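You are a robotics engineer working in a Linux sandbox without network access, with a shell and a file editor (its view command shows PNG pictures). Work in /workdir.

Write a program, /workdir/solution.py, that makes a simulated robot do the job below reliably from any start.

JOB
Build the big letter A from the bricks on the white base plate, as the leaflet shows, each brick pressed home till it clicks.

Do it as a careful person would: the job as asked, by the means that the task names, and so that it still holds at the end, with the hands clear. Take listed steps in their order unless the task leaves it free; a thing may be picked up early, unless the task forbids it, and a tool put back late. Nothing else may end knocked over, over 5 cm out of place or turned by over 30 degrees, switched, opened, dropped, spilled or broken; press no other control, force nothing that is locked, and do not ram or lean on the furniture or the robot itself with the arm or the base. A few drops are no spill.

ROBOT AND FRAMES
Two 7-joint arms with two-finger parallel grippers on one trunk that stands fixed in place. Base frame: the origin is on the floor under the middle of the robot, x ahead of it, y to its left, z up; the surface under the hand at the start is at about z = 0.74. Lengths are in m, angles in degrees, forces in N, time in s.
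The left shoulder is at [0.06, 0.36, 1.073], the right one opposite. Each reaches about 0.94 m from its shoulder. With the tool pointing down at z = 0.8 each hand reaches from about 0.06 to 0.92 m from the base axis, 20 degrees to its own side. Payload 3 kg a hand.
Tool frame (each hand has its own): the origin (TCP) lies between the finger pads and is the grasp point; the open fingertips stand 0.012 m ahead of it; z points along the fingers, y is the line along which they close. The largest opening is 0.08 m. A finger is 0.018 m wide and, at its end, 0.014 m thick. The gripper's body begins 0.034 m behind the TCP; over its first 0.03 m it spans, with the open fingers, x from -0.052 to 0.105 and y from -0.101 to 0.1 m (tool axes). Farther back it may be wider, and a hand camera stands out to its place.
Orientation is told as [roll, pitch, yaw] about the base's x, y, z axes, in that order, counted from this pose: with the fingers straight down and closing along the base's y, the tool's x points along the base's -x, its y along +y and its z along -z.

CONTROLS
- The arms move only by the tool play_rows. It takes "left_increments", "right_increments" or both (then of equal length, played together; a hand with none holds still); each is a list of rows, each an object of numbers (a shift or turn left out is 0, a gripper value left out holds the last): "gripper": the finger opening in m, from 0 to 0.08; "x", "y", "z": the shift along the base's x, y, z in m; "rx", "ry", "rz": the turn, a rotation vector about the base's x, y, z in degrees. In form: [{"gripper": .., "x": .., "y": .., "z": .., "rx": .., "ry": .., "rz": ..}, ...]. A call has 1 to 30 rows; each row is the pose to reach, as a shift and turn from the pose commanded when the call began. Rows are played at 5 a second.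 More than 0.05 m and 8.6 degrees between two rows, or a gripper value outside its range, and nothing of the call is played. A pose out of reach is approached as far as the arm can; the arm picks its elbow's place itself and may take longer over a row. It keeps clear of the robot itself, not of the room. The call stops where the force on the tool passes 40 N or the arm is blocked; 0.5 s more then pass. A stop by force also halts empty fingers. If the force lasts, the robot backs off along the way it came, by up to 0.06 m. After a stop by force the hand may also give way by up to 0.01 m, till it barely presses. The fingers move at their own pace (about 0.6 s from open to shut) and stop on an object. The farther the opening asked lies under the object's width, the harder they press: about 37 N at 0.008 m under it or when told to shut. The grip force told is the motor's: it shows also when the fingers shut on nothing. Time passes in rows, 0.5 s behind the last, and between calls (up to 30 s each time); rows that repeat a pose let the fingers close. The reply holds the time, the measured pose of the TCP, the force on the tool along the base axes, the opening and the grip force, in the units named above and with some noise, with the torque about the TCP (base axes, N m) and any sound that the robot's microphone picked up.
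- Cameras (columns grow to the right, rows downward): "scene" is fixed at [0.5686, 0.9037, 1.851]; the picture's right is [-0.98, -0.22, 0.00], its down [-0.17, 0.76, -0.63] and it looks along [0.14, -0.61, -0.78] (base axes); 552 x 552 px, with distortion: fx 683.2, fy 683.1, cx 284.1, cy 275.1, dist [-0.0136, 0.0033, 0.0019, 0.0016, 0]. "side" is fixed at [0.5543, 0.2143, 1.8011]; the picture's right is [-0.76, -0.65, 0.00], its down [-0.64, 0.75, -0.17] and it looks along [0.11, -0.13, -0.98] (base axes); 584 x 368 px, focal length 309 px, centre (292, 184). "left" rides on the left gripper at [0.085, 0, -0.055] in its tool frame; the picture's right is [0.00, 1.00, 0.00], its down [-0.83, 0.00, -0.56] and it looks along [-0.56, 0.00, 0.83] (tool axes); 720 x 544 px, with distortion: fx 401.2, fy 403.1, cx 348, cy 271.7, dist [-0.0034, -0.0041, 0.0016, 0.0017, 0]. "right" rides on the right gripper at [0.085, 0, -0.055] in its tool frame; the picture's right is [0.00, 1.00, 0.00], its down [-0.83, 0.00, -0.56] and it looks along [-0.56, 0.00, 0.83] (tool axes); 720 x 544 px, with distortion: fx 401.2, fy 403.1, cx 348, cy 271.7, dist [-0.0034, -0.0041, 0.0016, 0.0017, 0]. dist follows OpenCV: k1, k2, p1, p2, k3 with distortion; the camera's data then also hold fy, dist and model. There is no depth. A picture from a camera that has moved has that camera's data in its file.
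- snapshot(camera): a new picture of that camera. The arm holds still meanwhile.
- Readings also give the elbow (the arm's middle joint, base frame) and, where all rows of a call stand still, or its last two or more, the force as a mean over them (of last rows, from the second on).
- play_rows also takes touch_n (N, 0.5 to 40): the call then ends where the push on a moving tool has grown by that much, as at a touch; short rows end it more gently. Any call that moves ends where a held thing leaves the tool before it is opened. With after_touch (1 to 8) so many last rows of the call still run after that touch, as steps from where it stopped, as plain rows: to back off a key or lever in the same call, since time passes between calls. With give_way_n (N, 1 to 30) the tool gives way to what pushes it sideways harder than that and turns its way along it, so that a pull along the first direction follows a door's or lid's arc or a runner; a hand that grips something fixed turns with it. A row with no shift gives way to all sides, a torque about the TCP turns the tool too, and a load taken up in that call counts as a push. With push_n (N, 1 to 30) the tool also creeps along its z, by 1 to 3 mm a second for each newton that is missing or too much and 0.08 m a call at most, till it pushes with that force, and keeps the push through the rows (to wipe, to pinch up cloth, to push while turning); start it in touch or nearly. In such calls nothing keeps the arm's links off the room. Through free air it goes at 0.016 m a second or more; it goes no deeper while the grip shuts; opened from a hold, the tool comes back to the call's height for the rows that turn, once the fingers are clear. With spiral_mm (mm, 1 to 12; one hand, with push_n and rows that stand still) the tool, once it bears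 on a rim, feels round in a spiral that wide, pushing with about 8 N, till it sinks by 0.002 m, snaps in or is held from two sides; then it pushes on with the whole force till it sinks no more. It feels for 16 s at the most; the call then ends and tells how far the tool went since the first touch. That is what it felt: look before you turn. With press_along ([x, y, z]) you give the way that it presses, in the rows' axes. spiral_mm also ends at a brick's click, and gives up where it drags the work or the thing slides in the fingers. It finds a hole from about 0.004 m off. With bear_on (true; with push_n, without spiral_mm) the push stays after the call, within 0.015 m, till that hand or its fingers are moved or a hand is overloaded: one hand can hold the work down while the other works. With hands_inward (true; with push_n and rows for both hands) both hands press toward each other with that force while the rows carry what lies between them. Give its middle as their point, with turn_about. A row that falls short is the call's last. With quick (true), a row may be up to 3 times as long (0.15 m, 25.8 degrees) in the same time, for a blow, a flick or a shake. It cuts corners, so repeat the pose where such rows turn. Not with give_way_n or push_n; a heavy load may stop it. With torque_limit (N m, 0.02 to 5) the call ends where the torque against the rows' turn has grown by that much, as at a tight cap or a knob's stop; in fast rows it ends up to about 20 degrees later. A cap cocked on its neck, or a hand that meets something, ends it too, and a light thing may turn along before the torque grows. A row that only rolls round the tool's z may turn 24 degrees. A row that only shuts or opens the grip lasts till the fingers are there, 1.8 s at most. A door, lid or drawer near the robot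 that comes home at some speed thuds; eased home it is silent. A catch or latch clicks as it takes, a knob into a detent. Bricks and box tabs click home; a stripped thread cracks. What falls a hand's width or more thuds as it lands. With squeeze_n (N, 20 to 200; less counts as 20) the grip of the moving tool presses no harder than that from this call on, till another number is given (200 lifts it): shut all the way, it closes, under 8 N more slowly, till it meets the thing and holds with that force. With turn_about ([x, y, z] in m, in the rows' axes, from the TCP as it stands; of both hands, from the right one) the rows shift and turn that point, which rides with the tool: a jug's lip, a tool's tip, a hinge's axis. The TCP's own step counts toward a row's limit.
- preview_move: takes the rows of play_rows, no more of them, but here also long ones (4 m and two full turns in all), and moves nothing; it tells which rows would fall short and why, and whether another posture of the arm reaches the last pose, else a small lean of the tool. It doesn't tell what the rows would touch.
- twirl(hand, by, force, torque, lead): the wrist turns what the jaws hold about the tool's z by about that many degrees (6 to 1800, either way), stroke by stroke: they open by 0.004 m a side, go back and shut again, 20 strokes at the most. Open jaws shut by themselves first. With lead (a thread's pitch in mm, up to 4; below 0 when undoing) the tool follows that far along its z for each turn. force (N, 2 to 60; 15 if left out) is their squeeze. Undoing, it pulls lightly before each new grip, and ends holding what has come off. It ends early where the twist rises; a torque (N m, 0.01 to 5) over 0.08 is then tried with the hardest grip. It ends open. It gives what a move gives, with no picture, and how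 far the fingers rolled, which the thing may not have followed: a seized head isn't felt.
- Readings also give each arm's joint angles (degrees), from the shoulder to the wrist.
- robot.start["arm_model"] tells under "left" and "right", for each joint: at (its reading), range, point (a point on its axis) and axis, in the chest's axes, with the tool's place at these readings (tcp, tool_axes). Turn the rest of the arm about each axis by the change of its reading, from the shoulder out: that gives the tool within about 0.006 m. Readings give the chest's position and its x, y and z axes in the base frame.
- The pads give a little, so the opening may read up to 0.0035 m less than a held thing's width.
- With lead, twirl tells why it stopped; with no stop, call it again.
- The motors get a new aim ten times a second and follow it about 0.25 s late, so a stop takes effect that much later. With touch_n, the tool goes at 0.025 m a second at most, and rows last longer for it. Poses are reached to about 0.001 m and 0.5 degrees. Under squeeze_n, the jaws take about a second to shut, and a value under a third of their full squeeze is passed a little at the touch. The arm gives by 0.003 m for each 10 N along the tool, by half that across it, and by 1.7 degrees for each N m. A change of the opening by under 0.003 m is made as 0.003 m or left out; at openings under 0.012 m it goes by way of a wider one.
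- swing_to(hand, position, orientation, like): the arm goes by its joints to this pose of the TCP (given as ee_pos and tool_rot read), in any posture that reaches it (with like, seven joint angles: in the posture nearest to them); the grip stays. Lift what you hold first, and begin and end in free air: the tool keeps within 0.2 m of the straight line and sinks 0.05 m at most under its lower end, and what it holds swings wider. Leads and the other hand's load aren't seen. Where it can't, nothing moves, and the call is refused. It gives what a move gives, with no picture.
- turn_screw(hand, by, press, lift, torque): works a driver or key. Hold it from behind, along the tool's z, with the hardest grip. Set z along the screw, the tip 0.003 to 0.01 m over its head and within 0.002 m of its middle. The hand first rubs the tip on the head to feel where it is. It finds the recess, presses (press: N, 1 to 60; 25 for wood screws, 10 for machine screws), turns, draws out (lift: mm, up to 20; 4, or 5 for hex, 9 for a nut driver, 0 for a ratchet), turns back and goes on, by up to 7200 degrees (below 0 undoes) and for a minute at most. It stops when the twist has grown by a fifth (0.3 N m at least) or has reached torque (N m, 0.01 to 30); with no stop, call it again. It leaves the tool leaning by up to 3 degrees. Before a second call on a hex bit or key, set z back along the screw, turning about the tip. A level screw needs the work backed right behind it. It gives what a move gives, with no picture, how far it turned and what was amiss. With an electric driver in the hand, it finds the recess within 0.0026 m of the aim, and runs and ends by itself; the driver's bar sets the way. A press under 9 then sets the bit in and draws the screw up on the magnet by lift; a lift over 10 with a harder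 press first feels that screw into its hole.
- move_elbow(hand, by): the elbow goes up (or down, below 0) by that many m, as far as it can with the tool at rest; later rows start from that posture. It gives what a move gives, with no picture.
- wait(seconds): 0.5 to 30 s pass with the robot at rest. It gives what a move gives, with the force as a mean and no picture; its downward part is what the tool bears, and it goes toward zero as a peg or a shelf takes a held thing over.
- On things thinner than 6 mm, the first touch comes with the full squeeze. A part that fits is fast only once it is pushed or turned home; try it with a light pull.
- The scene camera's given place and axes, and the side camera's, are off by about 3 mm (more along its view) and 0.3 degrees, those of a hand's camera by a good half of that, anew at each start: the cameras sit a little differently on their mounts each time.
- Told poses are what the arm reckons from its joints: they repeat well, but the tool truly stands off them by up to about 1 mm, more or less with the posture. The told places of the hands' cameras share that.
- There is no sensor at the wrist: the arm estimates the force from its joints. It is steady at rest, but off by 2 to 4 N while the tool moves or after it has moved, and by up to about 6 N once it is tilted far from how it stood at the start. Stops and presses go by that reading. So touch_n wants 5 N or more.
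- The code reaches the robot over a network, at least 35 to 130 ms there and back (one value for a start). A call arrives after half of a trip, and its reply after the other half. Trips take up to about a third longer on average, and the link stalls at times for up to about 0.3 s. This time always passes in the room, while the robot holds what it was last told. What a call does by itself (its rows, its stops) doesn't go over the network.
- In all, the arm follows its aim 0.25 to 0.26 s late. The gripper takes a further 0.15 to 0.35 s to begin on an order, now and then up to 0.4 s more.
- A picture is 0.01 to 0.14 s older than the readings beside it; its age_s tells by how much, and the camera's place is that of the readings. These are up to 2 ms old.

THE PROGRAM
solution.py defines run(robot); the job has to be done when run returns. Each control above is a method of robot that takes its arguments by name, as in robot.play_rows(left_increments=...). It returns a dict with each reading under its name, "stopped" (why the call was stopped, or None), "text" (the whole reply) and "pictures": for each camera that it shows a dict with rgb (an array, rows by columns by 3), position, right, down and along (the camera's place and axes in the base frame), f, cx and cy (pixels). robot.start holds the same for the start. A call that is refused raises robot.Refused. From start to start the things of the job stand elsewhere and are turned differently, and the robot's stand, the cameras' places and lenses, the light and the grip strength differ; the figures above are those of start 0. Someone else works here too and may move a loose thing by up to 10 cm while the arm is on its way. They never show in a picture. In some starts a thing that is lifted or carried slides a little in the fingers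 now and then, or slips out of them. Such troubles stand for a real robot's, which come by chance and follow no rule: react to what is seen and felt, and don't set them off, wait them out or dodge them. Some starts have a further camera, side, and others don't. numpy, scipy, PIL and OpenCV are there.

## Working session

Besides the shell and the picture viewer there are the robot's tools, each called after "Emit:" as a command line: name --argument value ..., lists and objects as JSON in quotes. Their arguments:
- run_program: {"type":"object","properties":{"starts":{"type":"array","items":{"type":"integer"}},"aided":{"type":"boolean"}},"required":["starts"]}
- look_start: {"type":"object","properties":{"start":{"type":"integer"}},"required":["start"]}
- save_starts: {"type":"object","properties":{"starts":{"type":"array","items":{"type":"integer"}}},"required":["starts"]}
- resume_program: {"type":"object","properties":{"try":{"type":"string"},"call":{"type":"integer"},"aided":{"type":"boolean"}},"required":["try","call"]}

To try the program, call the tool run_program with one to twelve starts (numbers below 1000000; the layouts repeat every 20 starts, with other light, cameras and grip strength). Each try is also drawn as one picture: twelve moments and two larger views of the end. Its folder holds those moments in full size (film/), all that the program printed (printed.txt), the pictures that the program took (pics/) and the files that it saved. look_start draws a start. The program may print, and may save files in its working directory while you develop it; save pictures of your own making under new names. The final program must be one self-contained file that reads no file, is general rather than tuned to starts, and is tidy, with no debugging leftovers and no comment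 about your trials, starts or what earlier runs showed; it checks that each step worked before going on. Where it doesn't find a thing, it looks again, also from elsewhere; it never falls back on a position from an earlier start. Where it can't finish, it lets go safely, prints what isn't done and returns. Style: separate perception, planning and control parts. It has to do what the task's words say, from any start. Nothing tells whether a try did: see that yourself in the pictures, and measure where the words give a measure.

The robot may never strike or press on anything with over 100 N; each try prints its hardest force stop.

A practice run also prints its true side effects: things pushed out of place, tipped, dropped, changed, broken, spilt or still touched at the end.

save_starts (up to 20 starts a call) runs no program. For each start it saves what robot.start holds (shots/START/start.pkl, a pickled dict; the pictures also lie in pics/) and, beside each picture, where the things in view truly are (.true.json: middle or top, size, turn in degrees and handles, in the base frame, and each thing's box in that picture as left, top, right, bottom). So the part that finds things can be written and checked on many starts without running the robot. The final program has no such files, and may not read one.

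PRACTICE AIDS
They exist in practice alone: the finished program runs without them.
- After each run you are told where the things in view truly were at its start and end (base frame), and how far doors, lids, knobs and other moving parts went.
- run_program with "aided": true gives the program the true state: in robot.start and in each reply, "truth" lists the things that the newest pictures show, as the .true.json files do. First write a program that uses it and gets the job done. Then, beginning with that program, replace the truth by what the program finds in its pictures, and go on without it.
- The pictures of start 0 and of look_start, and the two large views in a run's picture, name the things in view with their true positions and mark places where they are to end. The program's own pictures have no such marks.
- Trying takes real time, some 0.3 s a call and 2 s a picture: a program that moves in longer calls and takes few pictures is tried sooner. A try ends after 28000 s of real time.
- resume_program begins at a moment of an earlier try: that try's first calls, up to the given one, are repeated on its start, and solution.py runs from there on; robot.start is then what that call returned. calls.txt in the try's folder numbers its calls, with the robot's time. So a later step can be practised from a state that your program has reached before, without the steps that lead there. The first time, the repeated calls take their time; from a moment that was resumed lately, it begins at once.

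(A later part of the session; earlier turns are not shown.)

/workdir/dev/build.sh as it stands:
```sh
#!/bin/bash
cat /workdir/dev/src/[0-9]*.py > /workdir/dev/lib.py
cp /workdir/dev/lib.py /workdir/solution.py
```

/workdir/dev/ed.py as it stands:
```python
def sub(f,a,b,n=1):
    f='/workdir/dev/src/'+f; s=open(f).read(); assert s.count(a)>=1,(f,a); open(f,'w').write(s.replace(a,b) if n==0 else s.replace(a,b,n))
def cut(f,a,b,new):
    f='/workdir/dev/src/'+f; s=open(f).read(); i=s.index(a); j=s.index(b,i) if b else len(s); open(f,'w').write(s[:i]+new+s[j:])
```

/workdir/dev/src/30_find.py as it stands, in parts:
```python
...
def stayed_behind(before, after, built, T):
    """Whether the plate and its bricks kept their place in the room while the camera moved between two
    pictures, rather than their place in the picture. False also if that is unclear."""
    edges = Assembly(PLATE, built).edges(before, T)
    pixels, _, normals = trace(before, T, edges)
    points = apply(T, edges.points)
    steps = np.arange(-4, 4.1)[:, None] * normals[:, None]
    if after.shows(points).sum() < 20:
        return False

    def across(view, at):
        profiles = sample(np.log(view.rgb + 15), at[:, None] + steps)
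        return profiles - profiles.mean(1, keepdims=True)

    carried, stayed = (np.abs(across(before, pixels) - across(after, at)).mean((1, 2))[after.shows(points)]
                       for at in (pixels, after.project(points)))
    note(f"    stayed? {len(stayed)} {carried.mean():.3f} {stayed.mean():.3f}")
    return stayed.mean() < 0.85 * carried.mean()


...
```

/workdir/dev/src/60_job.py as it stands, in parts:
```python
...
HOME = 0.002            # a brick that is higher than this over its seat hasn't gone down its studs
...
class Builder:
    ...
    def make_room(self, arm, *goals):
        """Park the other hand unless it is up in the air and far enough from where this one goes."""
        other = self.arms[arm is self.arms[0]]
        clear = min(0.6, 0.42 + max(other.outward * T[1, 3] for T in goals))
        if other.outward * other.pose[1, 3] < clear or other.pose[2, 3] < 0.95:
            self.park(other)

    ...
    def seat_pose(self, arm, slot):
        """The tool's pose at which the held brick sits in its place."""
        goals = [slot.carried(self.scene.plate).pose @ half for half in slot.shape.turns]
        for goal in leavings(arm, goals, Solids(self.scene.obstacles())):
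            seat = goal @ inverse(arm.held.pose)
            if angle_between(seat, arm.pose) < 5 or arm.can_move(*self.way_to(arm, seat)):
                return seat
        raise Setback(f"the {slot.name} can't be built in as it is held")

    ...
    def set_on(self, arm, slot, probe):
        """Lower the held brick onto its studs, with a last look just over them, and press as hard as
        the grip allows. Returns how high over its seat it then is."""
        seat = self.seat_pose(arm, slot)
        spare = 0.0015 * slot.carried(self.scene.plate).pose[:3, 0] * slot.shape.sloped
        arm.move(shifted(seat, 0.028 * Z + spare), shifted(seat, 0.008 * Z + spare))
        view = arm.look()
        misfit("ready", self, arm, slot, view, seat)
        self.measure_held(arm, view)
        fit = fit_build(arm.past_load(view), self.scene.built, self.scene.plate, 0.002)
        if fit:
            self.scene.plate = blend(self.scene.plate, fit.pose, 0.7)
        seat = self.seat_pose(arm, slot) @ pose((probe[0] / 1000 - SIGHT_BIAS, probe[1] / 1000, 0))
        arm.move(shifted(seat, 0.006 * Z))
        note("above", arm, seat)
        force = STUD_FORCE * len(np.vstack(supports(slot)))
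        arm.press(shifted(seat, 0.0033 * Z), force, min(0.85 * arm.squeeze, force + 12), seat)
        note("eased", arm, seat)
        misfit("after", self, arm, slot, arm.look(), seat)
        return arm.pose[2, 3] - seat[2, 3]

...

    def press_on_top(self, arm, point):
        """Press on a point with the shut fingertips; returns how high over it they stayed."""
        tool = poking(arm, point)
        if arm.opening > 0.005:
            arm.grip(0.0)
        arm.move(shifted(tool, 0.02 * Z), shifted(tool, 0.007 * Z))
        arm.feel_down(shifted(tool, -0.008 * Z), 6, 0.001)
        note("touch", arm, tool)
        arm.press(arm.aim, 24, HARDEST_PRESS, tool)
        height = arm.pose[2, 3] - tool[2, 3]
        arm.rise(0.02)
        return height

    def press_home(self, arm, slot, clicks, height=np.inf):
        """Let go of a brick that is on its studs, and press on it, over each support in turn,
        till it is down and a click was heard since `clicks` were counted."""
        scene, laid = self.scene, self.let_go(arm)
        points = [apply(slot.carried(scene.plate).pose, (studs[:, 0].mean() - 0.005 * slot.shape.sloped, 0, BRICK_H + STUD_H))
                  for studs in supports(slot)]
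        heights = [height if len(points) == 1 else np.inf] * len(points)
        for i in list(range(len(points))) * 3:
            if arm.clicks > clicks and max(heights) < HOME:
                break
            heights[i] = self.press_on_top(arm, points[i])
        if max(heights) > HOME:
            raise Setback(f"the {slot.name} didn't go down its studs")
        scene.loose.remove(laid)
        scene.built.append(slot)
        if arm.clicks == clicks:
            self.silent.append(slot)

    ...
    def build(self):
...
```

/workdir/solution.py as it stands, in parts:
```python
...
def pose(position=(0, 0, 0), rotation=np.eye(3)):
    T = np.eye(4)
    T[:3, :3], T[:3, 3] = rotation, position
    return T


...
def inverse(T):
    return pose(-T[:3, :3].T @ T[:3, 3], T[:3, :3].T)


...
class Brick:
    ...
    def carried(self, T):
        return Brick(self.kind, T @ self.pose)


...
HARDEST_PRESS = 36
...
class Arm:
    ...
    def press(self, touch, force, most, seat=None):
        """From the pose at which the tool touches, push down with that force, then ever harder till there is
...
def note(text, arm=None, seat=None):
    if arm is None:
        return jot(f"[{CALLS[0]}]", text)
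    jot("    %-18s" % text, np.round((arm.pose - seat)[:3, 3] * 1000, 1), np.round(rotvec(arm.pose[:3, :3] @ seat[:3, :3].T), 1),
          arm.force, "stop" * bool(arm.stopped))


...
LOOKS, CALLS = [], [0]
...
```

```bash
cd /workdir && cat runs/024_*/notes.txt runs/025_*/notes.txt | grep "ready: seen" | awk '{print $(NF-1), $NF}' | sort -n | head -24 | tr '\n' ';'; echo; cat runs/024_*/notes.txt runs/025_*/notes.txt | grep -c "ready: seen"; cat runs/024_*/notes.txt runs/025_*/notes.txt | grep  "ready: held" | sort | uniq -c;  cat runs/024_*/notes.txt runs/025_*/notes.txt | grep " follow " | awk '{print $3,$4}' | sort -n | head -20 | tr '\n' ';'; echo; cat runs/024_*/notes.txt runs/025_*/notes.txt | grep "stayed" | awk '{printf "%.2f(%d) ", $5/$4, $3}' | tr ' ' '\n' | sort -n | tr '\n' ' '; sed -n '/^\[376\]/,/^\[407\]/p' runs/025_start53/notes.txt
```

```text
129 0.72;145 0.74;171 0.76;198 0.81;202 0.87;230 0.85;253 0.83;253 0.86;262 0.78;263 0.79;268 0.80;272 0.79;276 0.81;276 0.83;282 0.88;283 0.83;291 0.83;292 0.90;308 0.88;310 0.87;310 0.90;322 0.91;348 0.82;353 0.93;
207
     19     ready: held True build False
0.6 281;0.71 1435;0.8 292;0.81 445;0.81 748;0.83 574;0.86 384;0.86 692;0.87 346;0.87 379;0.87 408;0.87 851;0.87 973;0.87 998;0.88 1271;0.88 367;0.88 383;0.88 409;0.88 413;0.88 563;
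0.17(759) 0.17(816) 0.18(762) 0.19(756) 0.21(1067) 0.21(309) 0.27(241) 0.28(930) 0.31(754) 0.32(752) 0.34(1061) 0.37(928) 0.38(233) 0.48(231) 0.52(237) 0.55(239) 0.62(229) 0.66(239) 2.48(78) 2.69(231) 4.47(736) 4.50(74) 4.67(229) 5.33(76) 5.44(242) 6.65(306) 7.05(230) 7.27(664) 8.90(346) 9.44(71) 10.57(549) 10.75(312) 10.79(949) 11.14(321) 11.71(265) 11.78(181) 12.12(627) 12.94(607) 15.12(579) [376] pink 2x6 brick: right BUILD cost 0.2 open 0.056 hold [ 0.  0. 18.] from [ 0.562 -0.308  0.763] tilt 0 to [ 0.493 -0.068  0.899] tilt 0
[382]     follow 0.92 980 [ 0.1  0.2 -0.4] 0.1
    ready: seen seat - aimed (tool axes) [-0.13  0.63 -0.02] [ 0.05  0.14 -0.01] hits 506 0.88
    above              [0.4 0.3 6.6] [ 0.1  0.3 -0. ] [ 0.2 -0.4  0.2] 
    pressed            [0.1 0.3 2.7] [-0.1 -0.   0.1] [-3.4 -0.7 23.6] 
[387]     heard click in play_rows
    pressed            [0.1 0.  0.4] [0.  0.  0.1] [-2.6 -0.2 25.1] 
    eased              [ 0.2 -0.1  0.4] [0.  0.  0.1] [-0.3 -0.4  1. ] 
    after: seen seat - tool (tool axes) [-0.06 -0.04  0.3 ] [-0.    0.16  0.08] hits 510 0.87
    touch              [0.3 0.6 0.4] [-0.   0.1 -0. ] [-1.6 -0.3  0.9] stop
    pressed            [0.2 0.3 0.1] [ 0.1 -0.2 -0. ] [-3.6 -2.3 23.3] 
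    pressed            [0.2 0.3 0.1] [ 0.2 -0.3 -0. ] [-2.6 -1.1 26.7] 
[397]     STOP stopped in row 2 (right hand): the force on the tool passed its limit at 40 N (the readings are from after the
    pressed            [0.5 0.9 0.2] [-0.1 -0.  -0. ] [0.2 0.3 1.2] stop
    touch              [0.3 0.3 0.4] [-0.2 -0.1 -0. ] [0.2 0.1 0.7] stop
    pressed            [0.3 0.3 0.4] [-0.2 -0.1 -0. ] [-2.6 -1.6 21.7] 
    pressed            [0.3 0.3 0.3] [-0.1 -0.2  0. ] [-2.9 -1.6 30.1] 
    pressed            [0.3 0.3 0.3] [-0.1 -0.3  0. ] [-4.9 -3.5 37.2] 
[407]     follow 0.98 611 [-0.4 -0.6 -0.2] 0.2
```

```bash
cd /workdir/dev && cat > e1.py <<'E'
from ed import *
sub('60_job.py','''        if fit:
            self.scene.plate = blend''','''        if fit and fit.hit.sum() > 220:     # a long brick hides too much of the model from here
            self.scene.plate = blend''')
sub('60_job.py','''            seat = goal @ inverse(arm.held.pose)
            if angle_between''','''            seat = goal @ inverse(arm.held.pose)
            self.make_room(arm, seat)
            if angle_between''')
sub('30_find.py','stayed.mean() < 0.85 * carried.mean()','stayed.mean() < carried.mean()')
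sub('60_job.py','''    def press_on_top(self, arm, point):
        """Press on a point with the shut fingertips; returns how high over it they stayed."""''','''    def press_on_top(self, arm, point, clicked):
        """Press on a point with the shut fingertips, less hard if the brick has clicked and is down.
        Returns how high over the point they stayed."""''')
sub('60_job.py','''        arm.press(arm.aim, 24, HARDEST_PRESS, tool)''','''        arm.press(arm.aim, 24, 18 if clicked and arm.pose[2, 3] - tool[2, 3] < HOME else HARDEST_PRESS, tool)''')
sub('60_job.py','self.press_on_top(arm, points[i])','self.press_on_top(arm, points[i], arm.clicks > clicks)')
E
python3 e1.py && bash build.sh && cat > drops.py <<'E'


# practice only: let bricks fall at random moments of their way
class Dropper(Counted):
    def __init__(self, robot):
        super().__init__(robot)
        self.random = np.random.default_rng(int(1e4 * abs(robot.start["left_ee_pos"][0] + robot.start["right_ee_pos"][1])) + SEED)
        self.done = {}

    def play_rows(self, **kw):
        import sys
        CALLS[0] += 1
        side = "left" if "left_increments" in kw else "right"
        arm, rows = BUILDER.arms[side == "right"], kw[side + "_increments"]
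        names = [f.name for f in __import__("traceback").extract_stack()]
        n = len(BUILDER.scene.built)
        if (arm.held and len(kw) == 1 and "move" in names and "is_caught" not in names and len(rows) > 1 and n in SLOTS
                and self.done.get(n, 0) < 1 and self.random.random() < (0.55 if len(rows) > 3 else 0.6)):
            self.done[n] = self.done.get(n, 0) + 1
            k = self.random.integers(1, len(rows) + 1)
            k = max(k, self.random.integers(1, len(rows) + 1))
            part = [dict(row) for row in rows[:k]]
            for row in part[max(k - 2, 0):]:
                row["gripper"] = arm.opening + 0.006
            self.robot.play_rows(**{side + "_increments": part})
            reply = self.robot.play_rows(**{side + "_increments": [{"gripper": arm.opening + 0.01}]})
            note(f"DROPPED {arm.held.name} in {names[-6:-3]} row {k}/{len(rows)} at {reply[side + '_ee_pos']}")
            self.robot.play_rows(**{side + "_increments": [{"z": 0.035}]})
            reply = self.robot.play_rows(**{side + "_increments": [{"gripper": 0.0}]})
            CALLS[0] += 3
            reply["stopped"] = "the held thing left the tool"
            return reply
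        return self.robot.play_rows(**kw)


def run(robot):
    global BUILDER
    BUILDER = Builder(Dropper(robot))
    BUILDER.build()
E
cat > mkdrop.sh <<'E'
#!/bin/bash
# mkdrop.sh SEED "slots"
bash /workdir/dev/build.sh
(echo; echo "SEED, SLOTS = $1, $2"; cat /workdir/dev/drops.py) >> /workdir/solution.py
E
bash mkdrop.sh 0 "{0,3,6,8,10,13,14}"; grep -n -i -B2 -A6 "left the\|slip" ../runs/005_start15/printed.txt | head -40
```

```text
88-yellow 4 0 left [0.606, 0.312, 0.757] -93.0
89-    242.9 [0.606, 0.3121, 0.7631] [0.1, 0.0, -93.2] [-0.8, 0.4, 0.5] [-0.26, -0.05, 0.12] 0.0307 None 
90:    244.3 [0.6055, 0.312, 0.8819] [-0.2, -0.1, -93.3] [-0.4, -0.1, -0.5] [-0.15, 0.04, 0.17] 0.0 thud stopped in row 3 (left hand): the held thing left the tool; the commanded pose is now the measured one
91-   held [-0.0162  0.3868 -0.1246] -92.0 180 [ 0.3 -0.1 -2.7] 0.0
92-LOST
93-real 214.12552499771118
```

Emit:
run_program --starts '[41,42,45,47]'

```text
start 41: the program ran to its end; ended at 1324 s after 598 calls; force stops 0; side effects: none; picture: runs/026_start41/film.png
truly, at the start (base frame, m): white base plate middle [0.658, 0.075, 0.745], turned -151.0 degrees; blue two-by-three brick middle [0.572, -0.203, 0.757], turned -15.0 degrees; blue two-by-three brick middle [0.475, -0.146, 0.757], turned -78.0 degrees; orange two-by-three brick middle [0.573, -0.302, 0.757], turned -83.0 degrees; orange two-by-three brick middle [0.494, 0.432, 0.757], turned -73.0 degrees; red two-by-three brick middle [0.482, -0.227, 0.757], turned -86.0 degrees; red two-by-three brick middle [0.559, -0.139, 0.757], turned -78.0 degrees; green two-by-three brick middle [0.63, 0.308, 0.757], turned -64.0 degrees; green two-by-three brick middle [0.523, 0.355, 0.757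], turned -64.0 degrees; yellow two-by-ten brick middle [0.668, 0.444, 0.757], turned -70.0 degrees; blue two-by-three brick middle [0.587, 0.386, 0.757], turned -96.0 degrees; blue two-by-three brick middle [0.572, 0.461, 0.757], turned -67.0 degrees; orange two-by-three brick middle [0.656, -0.295, 0.757], turned -91.0 degrees; orange two-by-three brick middle [0.489, -0.309, 0.757], turned -84.0 degrees; pink two-by-six brick middle [0.645, -0.165, 0.757], turned -88.0 degrees; pink two-by-two sloped brick middle [0.552, 0.278, 0.757], turned -64.0 degrees
truly, at the end (base frame, m): white base plate middle [0.659, 0.074, 0.745], turned -151.0 degrees; blue two-by-three brick middle [0.588, -0.049, 0.752], turned -8.0 degrees; blue two-by-three brick middle [0.596, 0.039, 0.758], turned -151.0 degrees; orange two-by-three brick middle [0.573, -0.302, 0.757], turned -83.0 degrees; orange two-by-three brick middle [0.596, 0.039, 0.777], turned -151.0 degrees; red two-by-three brick middle [0.61, 0.046, 0.796], turned -151.0 degrees; red two-by-three brick middle [0.708, 0.101, 0.797], turned -151.0 degrees; green two-by-three brick middle [0.708, 0.101, 0.816], turned -151.0 degrees; green two-by-three brick middle [0.61, 0.046, 0.816], turned -151.0 degrees; yellow two-by-ten brick middle [0.659, 0.073, 0.838], turned -151.0 degrees; blue two-by-three brick middle [0.587, 0.386, 0.757], turned -96.0 degrees; blue two-by-three brick middle [0.722, 0.109, 0.758], turned -151.0 degrees; orange two-by-three brick middle [0.656, -0.295, 0.757], turned -91.0 degrees; orange two-by-three brick middle [0.722, 0.109, 0.777], turned -151.0 degrees; pink two-by-six brick middle [0.645, -0.165, 0.757], turned -88.0 degrees; pink two-by-two sloped brick middle [0.552, 0.278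, 0.757], turned -64.0 degrees
Setback: the blue 2x3 brick slipped out of the fingers.
Setback: the orange 2x3 brick slipped out of the fingers.
Setback: the green 2x3 brick slipped out of the fingers.
Setback: the yellow 2x10 brick slipped out of the fingers.
Setback: no yellow 2x10 brick could be seen well enough.
Setback: no yellow 2x10 brick could be seen well enough.
Setback: no yellow 2x10 brick could be seen well enough.
Setback: no yellow 2x10 brick could be seen well enough.
Setback: no yellow 2x10 brick could be seen well enough.
Setback: no yellow 2x10 brick could be seen well enough.
Setback: no yellow 2x10 brick could be seen well enough.
Setback: no yellow 2x10 brick could be seen well enough.
Setback: no yellow 2x10 brick could be seen well enough.
Setback: no yellow 2x10 brick could be seen well enough.
Setback: no yellow 2x10 brick could be seen well enough.
Setback: no yellow 2x10 brick could be seen well enough.
Setback: no yellow 2x10 brick could be seen well enough.
Giving up: no yellow 2x10 brick could be seen well enough.
Not built in: yellow 2x10 brick, blue 2x3 brick, blue 2x3 brick, orange 2x3 brick, orange 2x3 brick, pink 2x6 brick, pink sloped 2x2 brick, pink sloped 2x2 brick.

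start 42: the program ran to its end; ended at 659 s after 614 calls; force stops 0; side effects: none; picture: runs/026_start42/film.png
truly, at the start (base frame, m): white base plate middle [0.612, -0.014, 0.745], turned 160.0 degrees; blue two-by-three brick middle [0.514, -0.294, 0.757], turned -11.0 degrees; blue two-by-three brick middle [0.445, -0.192, 0.757], turned -84.0 degrees; orange two-by-three brick middle [0.547, -0.355, 0.757], turned 131.0 degrees; orange two-by-three brick middle [0.475, 0.436, 0.757], turned -101.0 degrees; red two-by-three brick middle [0.443, -0.274, 0.757], turned -92.0 degrees; red two-by-three brick middle [0.529, -0.194, 0.757], turned -85.0 degrees; green two-by-three brick middle [0.537, 0.262, 0.757], turned -92.0 degrees; green two-by-three brick middle [0.465, 0.355, 0.757], turned -93.0 degrees; yellow two-by-ten brick middle [0.635, 0.364, 0.757], turned -98.0 degrees; blue two-by-three brick middle [0.563, 0.369, 0.757], turned 173.0 degrees; blue two-by-three brick middle [0.559, 0.425, 0.757], turned -95.0 degrees; orange two-by-three brick middle [0.609, -0.36, 0.757], turned -97.0 degrees; orange two-by-three brick middle [0.441, -0.356, 0.757], turned -90.0 degrees; pink two-by-six brick middle [0.612, -0.23, 0.757], turned -94.0 degrees; pink two-by-two sloped brick middle [0.454, 0.273, 0.757], turned -92.0 degrees
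truly, at the end (base frame, m): white base plate middle [0.613, -0.013, 0.745], turned 160.0 degrees; blue two-by-three brick middle [0.681, -0.038, 0.758], turned -20.0 degrees; blue two-by-three brick middle [0.546, 0.013, 0.758], turned -20.0 degrees; orange two-by-three brick middle [0.681, -0.038, 0.777], turned 160.0 degrees; orange two-by-three brick middle [0.475, 0.436, 0.757], turned -101.0 degrees; red two-by-three brick middle [0.561, 0.007, 0.796], turned -20.0 degrees; red two-by-three brick middle [0.666, -0.032, 0.796], turned -20.0 degrees; green two-by-three brick middle [0.666, -0.032, 0.816], turned -20.0 degrees; green two-by-three brick middle [0.561, 0.007, 0.816], turned -20.0 degrees; yellow two-by-ten brick middle [0.656, 0.114, 0.82], turned -160.0 degrees; blue two-by-three brick middle [0.563, 0.369, 0.757], turned 173.0 degrees; blue two-by-three brick middle [0.559, 0.425, 0.757], turned -95.0 degrees; orange two-by-three brick middle [0.546, 0.013, 0.777], turned -20.0 degrees; orange two-by-three brick middle [0.441, -0.356, 0.757], turned -90.0 degrees; pink two-by-six brick middle [0.612, -0.23, 0.757], turned -94.0 degrees; pink two-by-two sloped brick middle [0.454, 0.273, 0.757], turned -92.0 degrees
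Setback: the green 2x3 brick slipped out of the fingers.
Setback: the yellow 2x10 brick slipped out of the fingers.
Setback: the left arm was held up: it fell short.
Setback: no yellow 2x10 brick could be seen well enough.
Setback: no yellow 2x10 brick could be seen well enough.
Setback: no yellow 2x10 brick could be seen well enough.
Setback: no yellow 2x10 brick could be seen well enough.
Setback: no yellow 2x10 brick could be seen well enough.
Setback: no yellow 2x10 brick could be seen well enough.
Setback: no yellow 2x10 brick could be seen well enough.
Setback: no yellow 2x10 brick could be seen well enough.
Setback: no yellow 2x10 brick could be seen well enough.
Setback: no yellow 2x10 brick could be seen well enough.
Setback: no yellow 2x10 brick could be seen well enough.
Giving up: no yellow 2x10 brick could be seen well enough.
Not built in: yellow 2x10 brick, blue 2x3 brick, blue 2x3 brick, orange 2x3 brick, orange 2x3 brick, pink 2x6 brick, pink sloped 2x2 brick, pink sloped 2x2 brick.

start 45: the program ran to its end; ended at 856 s after 888 calls; force stops 1, the hardest at 113 N; side effects: none; picture: runs/026_start45/film.png
truly, at the start (base frame, m): white base plate middle [0.489, -0.069, 0.745], turned -149.0 degrees; blue two-by-three brick middle [0.435, -0.339, 0.757], turned 170.0 degrees; blue two-by-three brick middle [0.383, -0.244, 0.757], turned -84.0 degrees; orange two-by-three brick middle [0.463, -0.41, 0.757], turned -89.0 degrees; orange two-by-three brick middle [0.398, 0.317, 0.757], turned -78.0 degrees; red two-by-three brick middle [0.381, -0.326, 0.757], turned -92.0 degrees; red two-by-three brick middle [0.467, -0.246, 0.757], turned -85.0 degrees; green two-by-three brick middle [0.524, 0.183, 0.757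], turned -68.0 degrees; green two-by-three brick middle [0.42, 0.238, 0.757], turned -69.0 degrees; yellow two-by-ten brick middle [0.573, 0.315, 0.757], turned -74.0 degrees; blue two-by-three brick middle [0.501, 0.261, 0.757], turned -74.0 degrees; blue two-by-three brick middle [0.478, 0.34, 0.757], turned -71.0 degrees; orange two-by-three brick middle [0.547, -0.412, 0.757], turned -97.0 degrees; orange two-by-three brick middle [0.379, -0.408, 0.757], turned -91.0 degrees; pink two-by-six brick middle [0.55, -0.282, 0.757], turned -94.0 degrees; pink two-by-two sloped brick middle [0.443, 0.159, 0.757], turned -69.0 degrees
truly, at the end (base frame, m): white base plate middle [0.493, -0.07, 0.745], turned -149.0 degrees; blue two-by-three brick middle [0.555, -0.033, 0.758], turned -149.0 degrees; blue two-by-three brick middle [0.431, -0.107, 0.758], turned -149.0 degrees; orange two-by-three brick middle [0.527, -0.05, 0.873], turned -149.0 degrees; orange two-by-three brick middle [0.459, -0.091, 0.874], turned -149.0 degrees; red two-by-three brick middle [0.445, -0.099, 0.797], turned -149.0 degrees; red two-by-three brick middle [0.541, -0.042, 0.797], turned -149.0 degrees; green two-by-three brick middle [0.541, -0.042, 0.816], turned -149.0 degrees; green two-by-three brick middle [0.445, -0.099, 0.816], turned -149.0 degrees; yellow two-by-ten brick middle [0.493, -0.07, 0.835], turned -149.0 degrees; blue two-by-three brick middle [0.459, -0.091, 0.854], turned 31.0 degrees; blue two-by-three brick middle [0.527, -0.05, 0.854], turned -149.0 degrees; orange two-by-three brick middle [0.431, -0.107, 0.777], turned -149.0 degrees; orange two-by-three brick middle [0.555, -0.033, 0.777], turned -149.0 degrees; pink two-by-six brick middle [0.57, -0.185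, 0.763], turned -34.0 degrees; pink two-by-two sloped brick middle [0.443, 0.159, 0.757], turned -69.0 degrees
Setback: the blue 2x3 brick slipped out of the fingers.
Setback: the orange 2x3 brick slipped out of the fingers.
Setback: the green 2x3 brick slipped out of the fingers.
Setback: the yellow 2x10 brick slipped out of the fingers.
Setback: the blue 2x3 brick slipped out of the fingers.
Setback: the pink 2x6 brick slipped out of the fingers.
Setback: the right arm was held up: stopped in row 25 (right hand): the force on the tool passed its limit at 113 N (the readings are from after the stop); the commanded pose is now the measured one.
Setback: no pink 2x6 brick could be seen well enough.
Setback: no pink 2x6 brick could be seen well enough.
Setback: no pink 2x6 brick could be seen well enough.
Setback: no pink 2x6 brick could be seen well enough.
Setback: no pink 2x6 brick could be seen well enough.
Setback: no pink 2x6 brick could be seen well enough.
Setback: no pink 2x6 brick could be seen well enough.
Setback: no pink 2x6 brick could be seen well enough.
Setback: no pink 2x6 brick could be seen well enough.
Setback: no pink 2x6 brick could be seen well enough.
Setback: no pink 2x6 brick could be seen well enough.
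Setback: no pink 2x6 brick could be seen well enough.
Giving up: no pink 2x6 brick could be seen well enough.
Not built in: pink 2x6 brick, pink sloped 2x2 brick, pink sloped 2x2 brick.

start 47: the program ran to its end; ended at 298 s after 276 calls; force stops 0; side effects: none; picture: runs/026_start47/film.png
truly, at the start (base frame, m): white base plate middle [0.576, -0.041, 0.745], turned -14.0 degrees; blue two-by-three brick middle [0.581, -0.36, 0.757], turned -106.0 degrees; blue two-by-three brick middle [0.513, -0.265, 0.757], turned -93.0 degrees; orange two-by-three brick middle [0.567, -0.441, 0.757], turned -98.0 degrees; orange two-by-three brick middle [0.499, 0.296, 0.757], turned -82.0 degrees; red two-by-three brick middle [0.499, -0.346, 0.757], turned -101.0 degrees; red two-by-three brick middle [0.596, -0.28, 0.757], turned -93.0 degrees; green two-by-three brick middle [0.614, 0.152, 0.757], turned -73.0 degrees; green two-by-three brick middle [0.515, 0.216, 0.757], turned -74.0 degrees; yellow two-by-ten brick middle [0.673, 0.281, 0.757], turned -79.0 degrees; blue two-by-three brick middle [0.587, 0.228, 0.757], turned 40.0 degrees; blue two-by-three brick middle [0.581, 0.313, 0.757], turned -76.0 degrees; orange two-by-three brick middle [0.65, -0.456, 0.757], turned -106.0 degrees; orange two-by-three brick middle [0.484, -0.426, 0.757], turned -99.0 degrees; pink two-by-six brick middle [0.672, -0.328, 0.757], turned -103.0 degrees; pink two-by-two sloped brick middle [0.532, 0.135, 0.757], turned -73.0 degrees
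truly, at the end (base frame, m): white base plate middle [0.573, -0.04, 0.745], turned -15.0 degrees; blue two-by-three brick middle [0.643, -0.058, 0.758], turned 165.0 degrees; blue two-by-three brick middle [0.504, -0.021, 0.758], turned -15.0 degrees; orange two-by-three brick middle [0.504, -0.021, 0.777], turned 165.0 degrees; orange two-by-three brick middle [0.499, 0.296, 0.757], turned -82.0 degrees; red two-by-three brick middle [0.519, -0.025, 0.796], turned 165.0 degrees; red two-by-three brick middle [0.627, -0.054, 0.797], turned -15.0 degrees; green two-by-three brick middle [0.627, -0.054, 0.816], turned -15.0 degrees; green two-by-three brick middle [0.579, 0.058, 0.752], turned -39.0 degrees; yellow two-by-ten brick middle [0.673, 0.281, 0.757], turned -79.0 degrees; blue two-by-three brick middle [0.587, 0.228, 0.757], turned 40.0 degrees; blue two-by-three brick middle [0.581, 0.313, 0.757], turned -76.0 degrees; orange two-by-three brick middle [0.532, -0.193, 0.764], turned -117.0 degrees; orange two-by-three brick middle [0.643, -0.058, 0.777], turned 165.0 degrees; pink two-by-six brick middle [0.672, -0.328, 0.757], turned -103.0 degrees; pink two-by-two sloped brick middle [0.532, 0.135, 0.757], turned -73.0 degrees
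Setback: the blue 2x3 brick slipped out of the fingers.
Setback: the orange 2x3 brick slipped out of the fingers.
Setback: the green 2x3 brick slipped out of the fingers.
Setback: no way was found to take a green 2x3 brick.
Setback: no way was found to take a green 2x3 brick.
Setback: no way was found to take a green 2x3 brick.
Setback: no way was found to take a green 2x3 brick.
Setback: no way was found to take a green 2x3 brick.
Setback: no way was found to take a green 2x3 brick.
Setback: no way was found to take a green 2x3 brick.
Setback: no way was found to take a green 2x3 brick.
Setback: no way was found to take a green 2x3 brick.
Setback: no way was found to take a green 2x3 brick.
Setback: no way was found to take a green 2x3 brick.
Setback: no way was found to take a green 2x3 brick.
Setback: no way was found to take a green 2x3 brick.
Setback: no way was found to take a green 2x3 brick.
Giving up: no way was found to take a green 2x3 brick.
Not built in: green 2x3 brick, yellow 2x10 brick, blue 2x3 brick, blue 2x3 brick, orange 2x3 brick, orange 2x3 brick, pink 2x6 brick, pink sloped 2x2 brick, pink sloped 2x2 brick.
```

```bash
cd /workdir && bash dev/build.sh; for s in 41 42 45 47; do echo "== $s"; grep -E "DROPPED|SETBACK|STOP|lost|found \[|wound|refused|not as aimed|LAY|opening|gone|short [0-9]{2}" runs/026_start$s/notes.txt | cut -c1-260 | head -34; done
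```

```text
== 41
[25] DROPPED blue 2x3 brick in ['hover', 'travel', 'move'] row 7/9 at [0.5895, -0.0308, 0.8017]
[28]     STOP the held thing left the tool
[28] SETBACK the blue 2x3 brick slipped out of the fingers
[28]     lost at [ 0.589 -0.031  0.837]
[31]     found [(array([ 0.476, -0.147,  0.755]), array([-0.,  0.,  1.])), (array([ 0.588, -0.05 ,  0.753]), array([-0.04,  0.02,  1.  ])), (array([0.571, 0.46 , 0.754]), array([-0.01,  0.02,  1.  ])), (array([0.586, 0.384, 0.754]), array([-0.02,  0.02,  1.  ]
[116] DROPPED orange 2x3 brick in ['build_in', 'set_on', 'move'] row 3/3 at [0.7227, 0.1089, 0.7934]
[119]     STOP the held thing left the tool
[119] SETBACK the orange 2x3 brick slipped out of the fingers
[119]     lost at [0.723 0.109 0.827]
[121]     unwound [-32.9, -8.7, -2.0, 131.7, -0.5, 57.1, 0.6]
[124]     found [(array([0.722, 0.108, 0.777]), array([-0.01, -0.02,  1.  ])), (array([ 0.574, -0.301,  0.754]), array([ 0.  , -0.01,  1.  ])), (array([ 0.657, -0.296,  0.755]), array([-0.01,  0.  ,  1.  ]))]
[208] DROPPED green 2x3 brick in ['build_in', 'set_on', 'move'] row 3/3 at [0.6109, 0.0464, 0.8295]
[211]     STOP the held thing left the tool
[211] SETBACK the green 2x3 brick slipped out of the fingers
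[211]     lost at [0.611 0.046 0.865]
[214]     found [(array([0.629, 0.307, 0.754]), array([-0.,  0.,  1.])), (array([0.611, 0.045, 0.816]), array([-0.02,  0.03,  1.  ]))]
[276] DROPPED yellow 2x10 brick in ['build_in', 'set_on', 'move'] row 4/4 at [0.6587, 0.0734, 0.8481]
[279]     STOP the held thing left the tool
[279] SETBACK the yellow 2x10 brick slipped out of the fingers
[279]     lost at [0.659 0.074 0.883]
[282]     found [(array([0.727, 0.092, 0.788]), array([-0.36, -0.31,  0.88]))]
[286]     not as aimed at stage 1: fresh False 0.000 0
[289]     not as aimed at stage 1: fresh False 0.000 0
[292]     not as aimed at stage 1: fresh False 0.000 0
[295]     not as aimed at stage 1: fresh False 0.000 0
[298]     not as aimed at stage 1: fresh False 0.000 0
[301]     not as aimed at stage 1: fresh False 0.000 0
[304]     not as aimed at stage 1: fresh False 0.000 0
[306] SETBACK no yellow 2x10 brick could be seen well enough
[310]     not as aimed at stage 1: fresh False 0.000 0
[313]     not as aimed at stage 1: fresh False 0.000 0
[316]     not as aimed at stage 1: fresh False 0.000 0
[319]     not as aimed at stage 1: fresh False 0.000 0
[322]     not as aimed at stage 1: fresh False 0.000 0
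== 42
[160] DROPPED green 2x3 brick in ['hover', 'travel', 'move'] row 11/14 at [0.6097, 0.0741, 0.856]
[163]     STOP the held thing left the tool
[163] SETBACK the green 2x3 brick slipped out of the fingers
[163]     lost at [0.61  0.075 0.89 ]
[166]     found [(array([0.536, 0.262, 0.755]), array([-0., -0.,  1.])), (array([0.6  , 0.092, 0.751]), array([0.02, 0.03, 1.  ]))]
[224] DROPPED yellow 2x10 brick in ['hover', 'travel', 'move'] row 11/16 at [0.6315, 0.1692, 0.8706]
[227]     STOP the held thing left the tool
[227] SETBACK the yellow 2x10 brick slipped out of the fingers
[227]     lost at [0.631 0.169 0.906]
[230]     found [(array([0.667, 0.219, 0.771]), array([ 0.21, -0.07, -0.97]))]
[237] yellow 2x10 brick: left LAY cost 6.6 open 0.056 hold [0. 0. 6.] from [0.669 0.218 0.774] tilt 24 to [0.65  0.112 0.82 ] tilt 54 up [1. 0. 0.]
[246]     wound left [90.6, 62.2, -62.0, 126.7, 10.5, -5.4, -113.3]
[250]     unwound [-33.1, -8.7, -1.9, 131.8, -0.4, 56.9, 0.2]
[252] SETBACK the left arm was held up: it fell short
[255]     short 34.0 0.1 h: 0.0441
[266]     not as aimed at stage 1: fresh False 0.000 0
[268]     target gone
[270]     unwound [-34.0, -8.8, -0.9, 131.9, -0.4, 56.9, 0.3]
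[276]     target gone
[282]     target gone
[289]     not as aimed at stage 1: fresh False 0.000 0
[292]     not as aimed at stage 1: fresh False 0.000 0
[295]     not as aimed at stage 1: fresh False 0.000 0
[297] SETBACK no yellow 2x10 brick could be seen well enough
[297]     wound left [-63.2, 43.9, 85.3, 144.0, -130.3, 43.7, 104.5]
[300]     unwound [-34.5, -8.7, -0.5, 131.9, -0.1, 56.8, -0.2]
[301]     preview refused left left LAY cost 14.0 open 0.056 hold [-72.   0.  18.] from [0.616 0.118 0.902] tilt 50 to [0.391 0.153 0.758] tilt 54 up [0. 0. 1.]
[305]     preview refused left left LAY cost 11.6 open 0.056 hold [-72.   0.  18.] from [0.616 0.118 0.902] tilt 50 to [0.391 0.153 0.758] tilt 54 up [0. 0. 1.]
[306]     not as aimed at stage 1: fresh False 0.000 0
[309]     not as aimed at stage 1: fresh False 0.000 0
[312]     preview refused left left LAY cost 11.6 open 0.056 hold [-72.   0.  18.] from [0.616 0.118 0.902] tilt 50 to [0.391 0.153 0.758] tilt 54 up [0. 0. 1.]
[313]     not as aimed at stage 1: fresh False 0.000 0
[316]     not as aimed at stage 1: fresh False 0.000 0
[319]     not as aimed at stage 1: fresh False 0.000 0
== 45
[35] DROPPED blue 2x3 brick in ['hover', 'travel', 'move'] row 2/3 at [0.5528, -0.0318, 0.8]
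[38]     STOP the held thing left the tool
[38] SETBACK the blue 2x3 brick slipped out of the fingers
[38]     lost at [ 0.552 -0.032  0.835]
[41]     found [(array([ 0.383, -0.246,  0.754]), array([-0.,  0.,  1.])), (array([0.503, 0.259, 0.753]), array([0., 0., 1.])), (array([ 0.554, -0.036,  0.756]), array([-0.01,  0.02,  1.  ])), (array([0.478, 0.34 , 0.754]), array([-0.01, -0.02,  1.  ]))]
[124] DROPPED orange 2x3 brick in ['hover', 'travel', 'move'] row 4/10 at [0.5183, -0.3358, 0.8058]
[127]     STOP the held thing left the tool
[127] SETBACK the orange 2x3 brick slipped out of the fingers
[127]     lost at [ 0.518 -0.336  0.841]
[130]     found [(array([ 0.465, -0.412,  0.754]), array([ 0.  , -0.01,  1.  ])), (array([ 0.529, -0.362,  0.754]), array([-0.01,  0.01,  1.  ])), (array([0.396, 0.318, 0.754]), array([0.02, 0.01, 1.  ]))]
[212]     unwound [-33.7, -8.7, -1.1, 131.9, -0.4, 56.9, 0.3]
[224] DROPPED green 2x3 brick in ['hover', 'travel', 'move'] row 14/16 at [0.5205, 0.0008, 0.8575]
[227]     STOP the held thing left the tool
[227] SETBACK the green 2x3 brick slipped out of the fingers
[227]     lost at [0.52  0.001 0.892]
[230]     found [(array([0.523, 0.182, 0.755]), array([-0.01,  0.  ,  1.  ])), (array([0.465, 0.052, 0.755]), array([ 0.02, -0.03, -1.  ]))]
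[257]     not as aimed at stage 1: fresh True 0.007 91
[263] green 2x3 brick: left LAY cost 1.7 open 0.072 hold [0. 0. 6.] from [0.467 0.052 0.758] tilt 1 to [0.369 0.013 0.758] tilt 0 up [-0.  0. -1.]
[276]     preview refused left left LAY cost 10.0 open 0.072 hold [0. 5. 6.] from [0.365 0.016 0.757] tilt 36 to [0.365 0.011 0.761] tilt 54 up [0. 1. 0.]
[280]     preview refused left left LAY cost 9.7 open 0.072 hold [0. 5. 6.] from [0.365 0.016 0.758] tilt 35 to [0.365 0.011 0.761] tilt 54 up [0. 1. 0.]
[281] green 2x3 brick: left LAY cost 9.7 open 0.072 hold [0. 5. 6.] from [0.365 0.016 0.758] tilt 35 to [0.372 0.015 0.761] tilt 54 up [0. 1. 0.]
[290]     wound left [77.8, 42.7, -48.0, 122.0, 71.4, 90.9, 14.2]
[293]     unwound [-33.8, -8.7, -1.2, 131.7, -0.1, 57.2, 0.0]
[301] green 2x3 brick: left LAY cost 9.8 open 0.072 hold [ 0.  5. 18.] from [0.361 0.009 0.761] tilt 55 to [0.373 0.015 0.758] tilt 36 up [0. 0. 1.]
[347] DROPPED yellow 2x10 brick in ['build_in', 'set_on', 'move'] row 3/4 at [0.4881, -0.0709, 0.8689]
[350]     STOP the held thing left the tool
[350] SETBACK the yellow 2x10 brick slipped out of the fingers
[350]     lost at [ 0.488 -0.071  0.904]
[357]     found [(array([ 0.491, -0.072,  0.837]), array([0., 0., 1.]))]
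[453] DROPPED blue 2x3 brick in ['hover', 'travel', 'move'] row 14/16 at [0.4642, -0.0315, 0.8993]
[456]     STOP the held thing left the tool
[456] SETBACK the blue 2x3 brick slipped out of the fingers
[456]     lost at [ 0.464 -0.031  0.935]
[460]     found [(array([ 0.47 , -0.001,  0.757]), array([-0.01, -1.  ,  0.  ]))]
== 47
[25] DROPPED blue 2x3 brick in ['hover', 'travel', 'move'] row 11/16 at [0.6214, -0.1652, 0.8029]
[28]     STOP the held thing left the tool
[28] SETBACK the blue 2x3 brick slipped out of the fingers
[28]     lost at [ 0.622 -0.165  0.838]
[31]     found [(array([ 0.511, -0.265,  0.753]), array([0., 0., 1.])), (array([ 0.615, -0.182,  0.751]), array([-0.02,  0.01,  1.  ])), (array([0.582, 0.312, 0.755]), array([-0.02, -0.01,  1.  ])), (array([0.588, 0.227, 0.756]), array([-0.02,  0.  ,  1.  ]))]
[111] DROPPED orange 2x3 brick in ['hover', 'travel', 'move'] row 10/16 at [0.5649, -0.2081, 0.8129]
[114]     STOP the held thing left the tool
[114] SETBACK the orange 2x3 brick slipped out of the fingers
[114]     lost at [ 0.565 -0.208  0.848]
[117]     found [(array([ 0.565, -0.441,  0.753]), array([-0.01, -0.  ,  1.  ])), (array([ 0.531, -0.191,  0.762]), array([-1.  ,  0.  ,  0.01])), (array([0.5  , 0.296, 0.754]), array([-0.01, -0.02,  1.  ]))]
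[188]     unwound [-34.2, -8.8, -0.7, 132.0, -0.3, 56.7, 0.4]
[200] DROPPED green 2x3 brick in ['hover', 'travel', 'move'] row 9/12 at [0.5887, 0.0366, 0.8524]
[203]     STOP the held thing left the tool
[203] SETBACK the green 2x3 brick slipped out of the fingers
[203]     lost at [0.589 0.037 0.888]
[206]     found [(array([0.615, 0.152, 0.754]), array([-0.,  0.,  1.])), (array([0.58 , 0.058, 0.751]), array([0.  , 0.02, 1.  ]))]
[232] SETBACK no way was found to take a green 2x3 brick
[235] SETBACK no way was found to take a green 2x3 brick
[238] SETBACK no way was found to take a green 2x3 brick
[241] SETBACK no way was found to take a green 2x3 brick
[244] SETBACK no way was found to take a green 2x3 brick
[247] SETBACK no way was found to take a green 2x3 brick
[250] SETBACK no way was found to take a green 2x3 brick
[253] SETBACK no way was found to take a green 2x3 brick
[256] SETBACK no way was found to take a green 2x3 brick
[259] SETBACK no way was found to take a green 2x3 brick
[262] SETBACK no way was found to take a green 2x3 brick
[265] SETBACK no way was found to take a green 2x3 brick
[268] SETBACK no way was found to take a green 2x3 brick
[271] SETBACK no way was found to take a green 2x3 brick
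[274]     unwound [-32.9, -8.8, -2.1, 132.0, -0.4, 56.6, 0.5]
```

```bash
cd /workdir && sed -n '/^\[453\]/,$p' runs/026_start45/notes.txt | grep -E "DROPPED|SETBACK|STOP|lost|found \[|wound|refused|not as aimed|LAY|BUILD|opening|gone|short [0-9]{2}|view|laid" | cut -c1-250 | head -40; cat runs/026_start45/calls.txt | awk 'NR>600' | grep -n -i "113" | cut -c1-300; ls runs/026_start45
```

```text
[453] DROPPED blue 2x3 brick in ['hover', 'travel', 'move'] row 14/16 at [0.4642, -0.0315, 0.8993]
[456]     STOP the held thing left the tool
[456] SETBACK the blue 2x3 brick slipped out of the fingers
[456]     lost at [ 0.464 -0.031  0.935]
[459]     view right [ 0.4  -0.03  1.04] missing ['blue2x3']
[460]     found [(array([ 0.47 , -0.001,  0.757]), array([-0.01, -1.  ,  0.  ]))]
[467] blue 2x3 brick: right LAY cost 9.7 open 0.072 hold [ 0. -5. 18.] from [0.468 0.009 0.76 ] tilt 53 to [0.364 0.01  0.758] tilt 36 up [0. 0. 1.]
    laid               [-0.9 -0.   0.7] [-0.1 -0.   0. ] [-2.3 -1.  -0.6] stop
[476]     wound right [-31.8, 62.3, 71.1, 146.9, -133.0, 58.4, 105.5]
[479]     unwound [-35.2, -8.8, 0.2, 131.9, 0.0, 56.9, 0.1]
[486] blue 2x3 brick: right BUILD cost 0.2 open 0.056 hold [ 0.  0. 18.] from [0.368 0.013 0.758] tilt 0 to [ 0.458 -0.09   0.861] tilt 0
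[509] orange 2x3 brick: right BUILD cost 0.2 open 0.056 hold [ 0.  0. 18.] from [ 0.464 -0.41   0.762] tilt 0 to [ 0.528 -0.049  0.879] tilt 0
[547] orange 2x3 brick: left BUILD cost 0.4 open 0.056 hold [ 0.  0. 18.] from [0.398 0.317 0.762] tilt 0 to [ 0.459 -0.089  0.879] tilt 0
[571] pink 2x6 brick: right BUILD cost 0.2 open 0.056 hold [ 0.  0. 18.] from [ 0.551 -0.281  0.762] tilt 1 to [ 0.493 -0.071  0.899] tilt 0
[578] DROPPED pink 2x6 brick in ['build_in', 'set_on', 'move'] row 2/4 at [0.4942, -0.0708, 0.9261]
[581]     STOP the held thing left the tool
[581] SETBACK the pink 2x6 brick slipped out of the fingers
[581]     lost at [ 0.494 -0.071  0.961]
[583]     view right [ 0.43 -0.07  1.04] missing ['pink2x6']
[584]     found [(array([ 0.575, -0.187,  0.758]), array([ 0.18,  0.44, -0.88]))]
[586]     STOP stopped in row 25 (right hand): the force on the tool passed its limit at 113 N (the readings are from after t
[586] SETBACK the right arm was held up: stopped in row 25 (right hand): the force on the tool passed its limit at 113 N (the readings are from after the stop); the commanded pose is now the measured one
[592]     view left [0.5  0.27 1.08] missing []
[595]     view right [ 0.5  -0.27  1.08] missing []
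[600]     not as aimed at stage 1: fresh False 0.000 0
[603]     not as aimed at stage 1: fresh False 0.000 0
[606]     not as aimed at stage 1: fresh False 0.000 0
[609]     not as aimed at stage 1: fresh False 0.000 0
[612]     not as aimed at stage 1: fresh False 0.000 0
[615]     not as aimed at stage 1: fresh False 0.000 0
[618]     not as aimed at stage 1: fresh False 0.000 0
[620] SETBACK no pink 2x6 brick could be seen well enough
[624]     not as aimed at stage 1: fresh False 0.000 0
[627]     not as aimed at stage 1: fresh False 0.000 0
[630]     not as aimed at stage 1: fresh False 0.000 0
[633]     not as aimed at stage 1: fresh False 0.000 0
[636]     not as aimed at stage 1: fresh False 0.000 0
[639]     not as aimed at stage 1: fresh False 0.000 0
[642]     not as aimed at stage 1: fresh False 0.000 0
[644] SETBACK no pink 2x6 brick could be seen well enough
calls.txt
film
film.png
joints.txt
looks.pkl
notes.txt
pics
press.txt
printed.txt
solution.py
```

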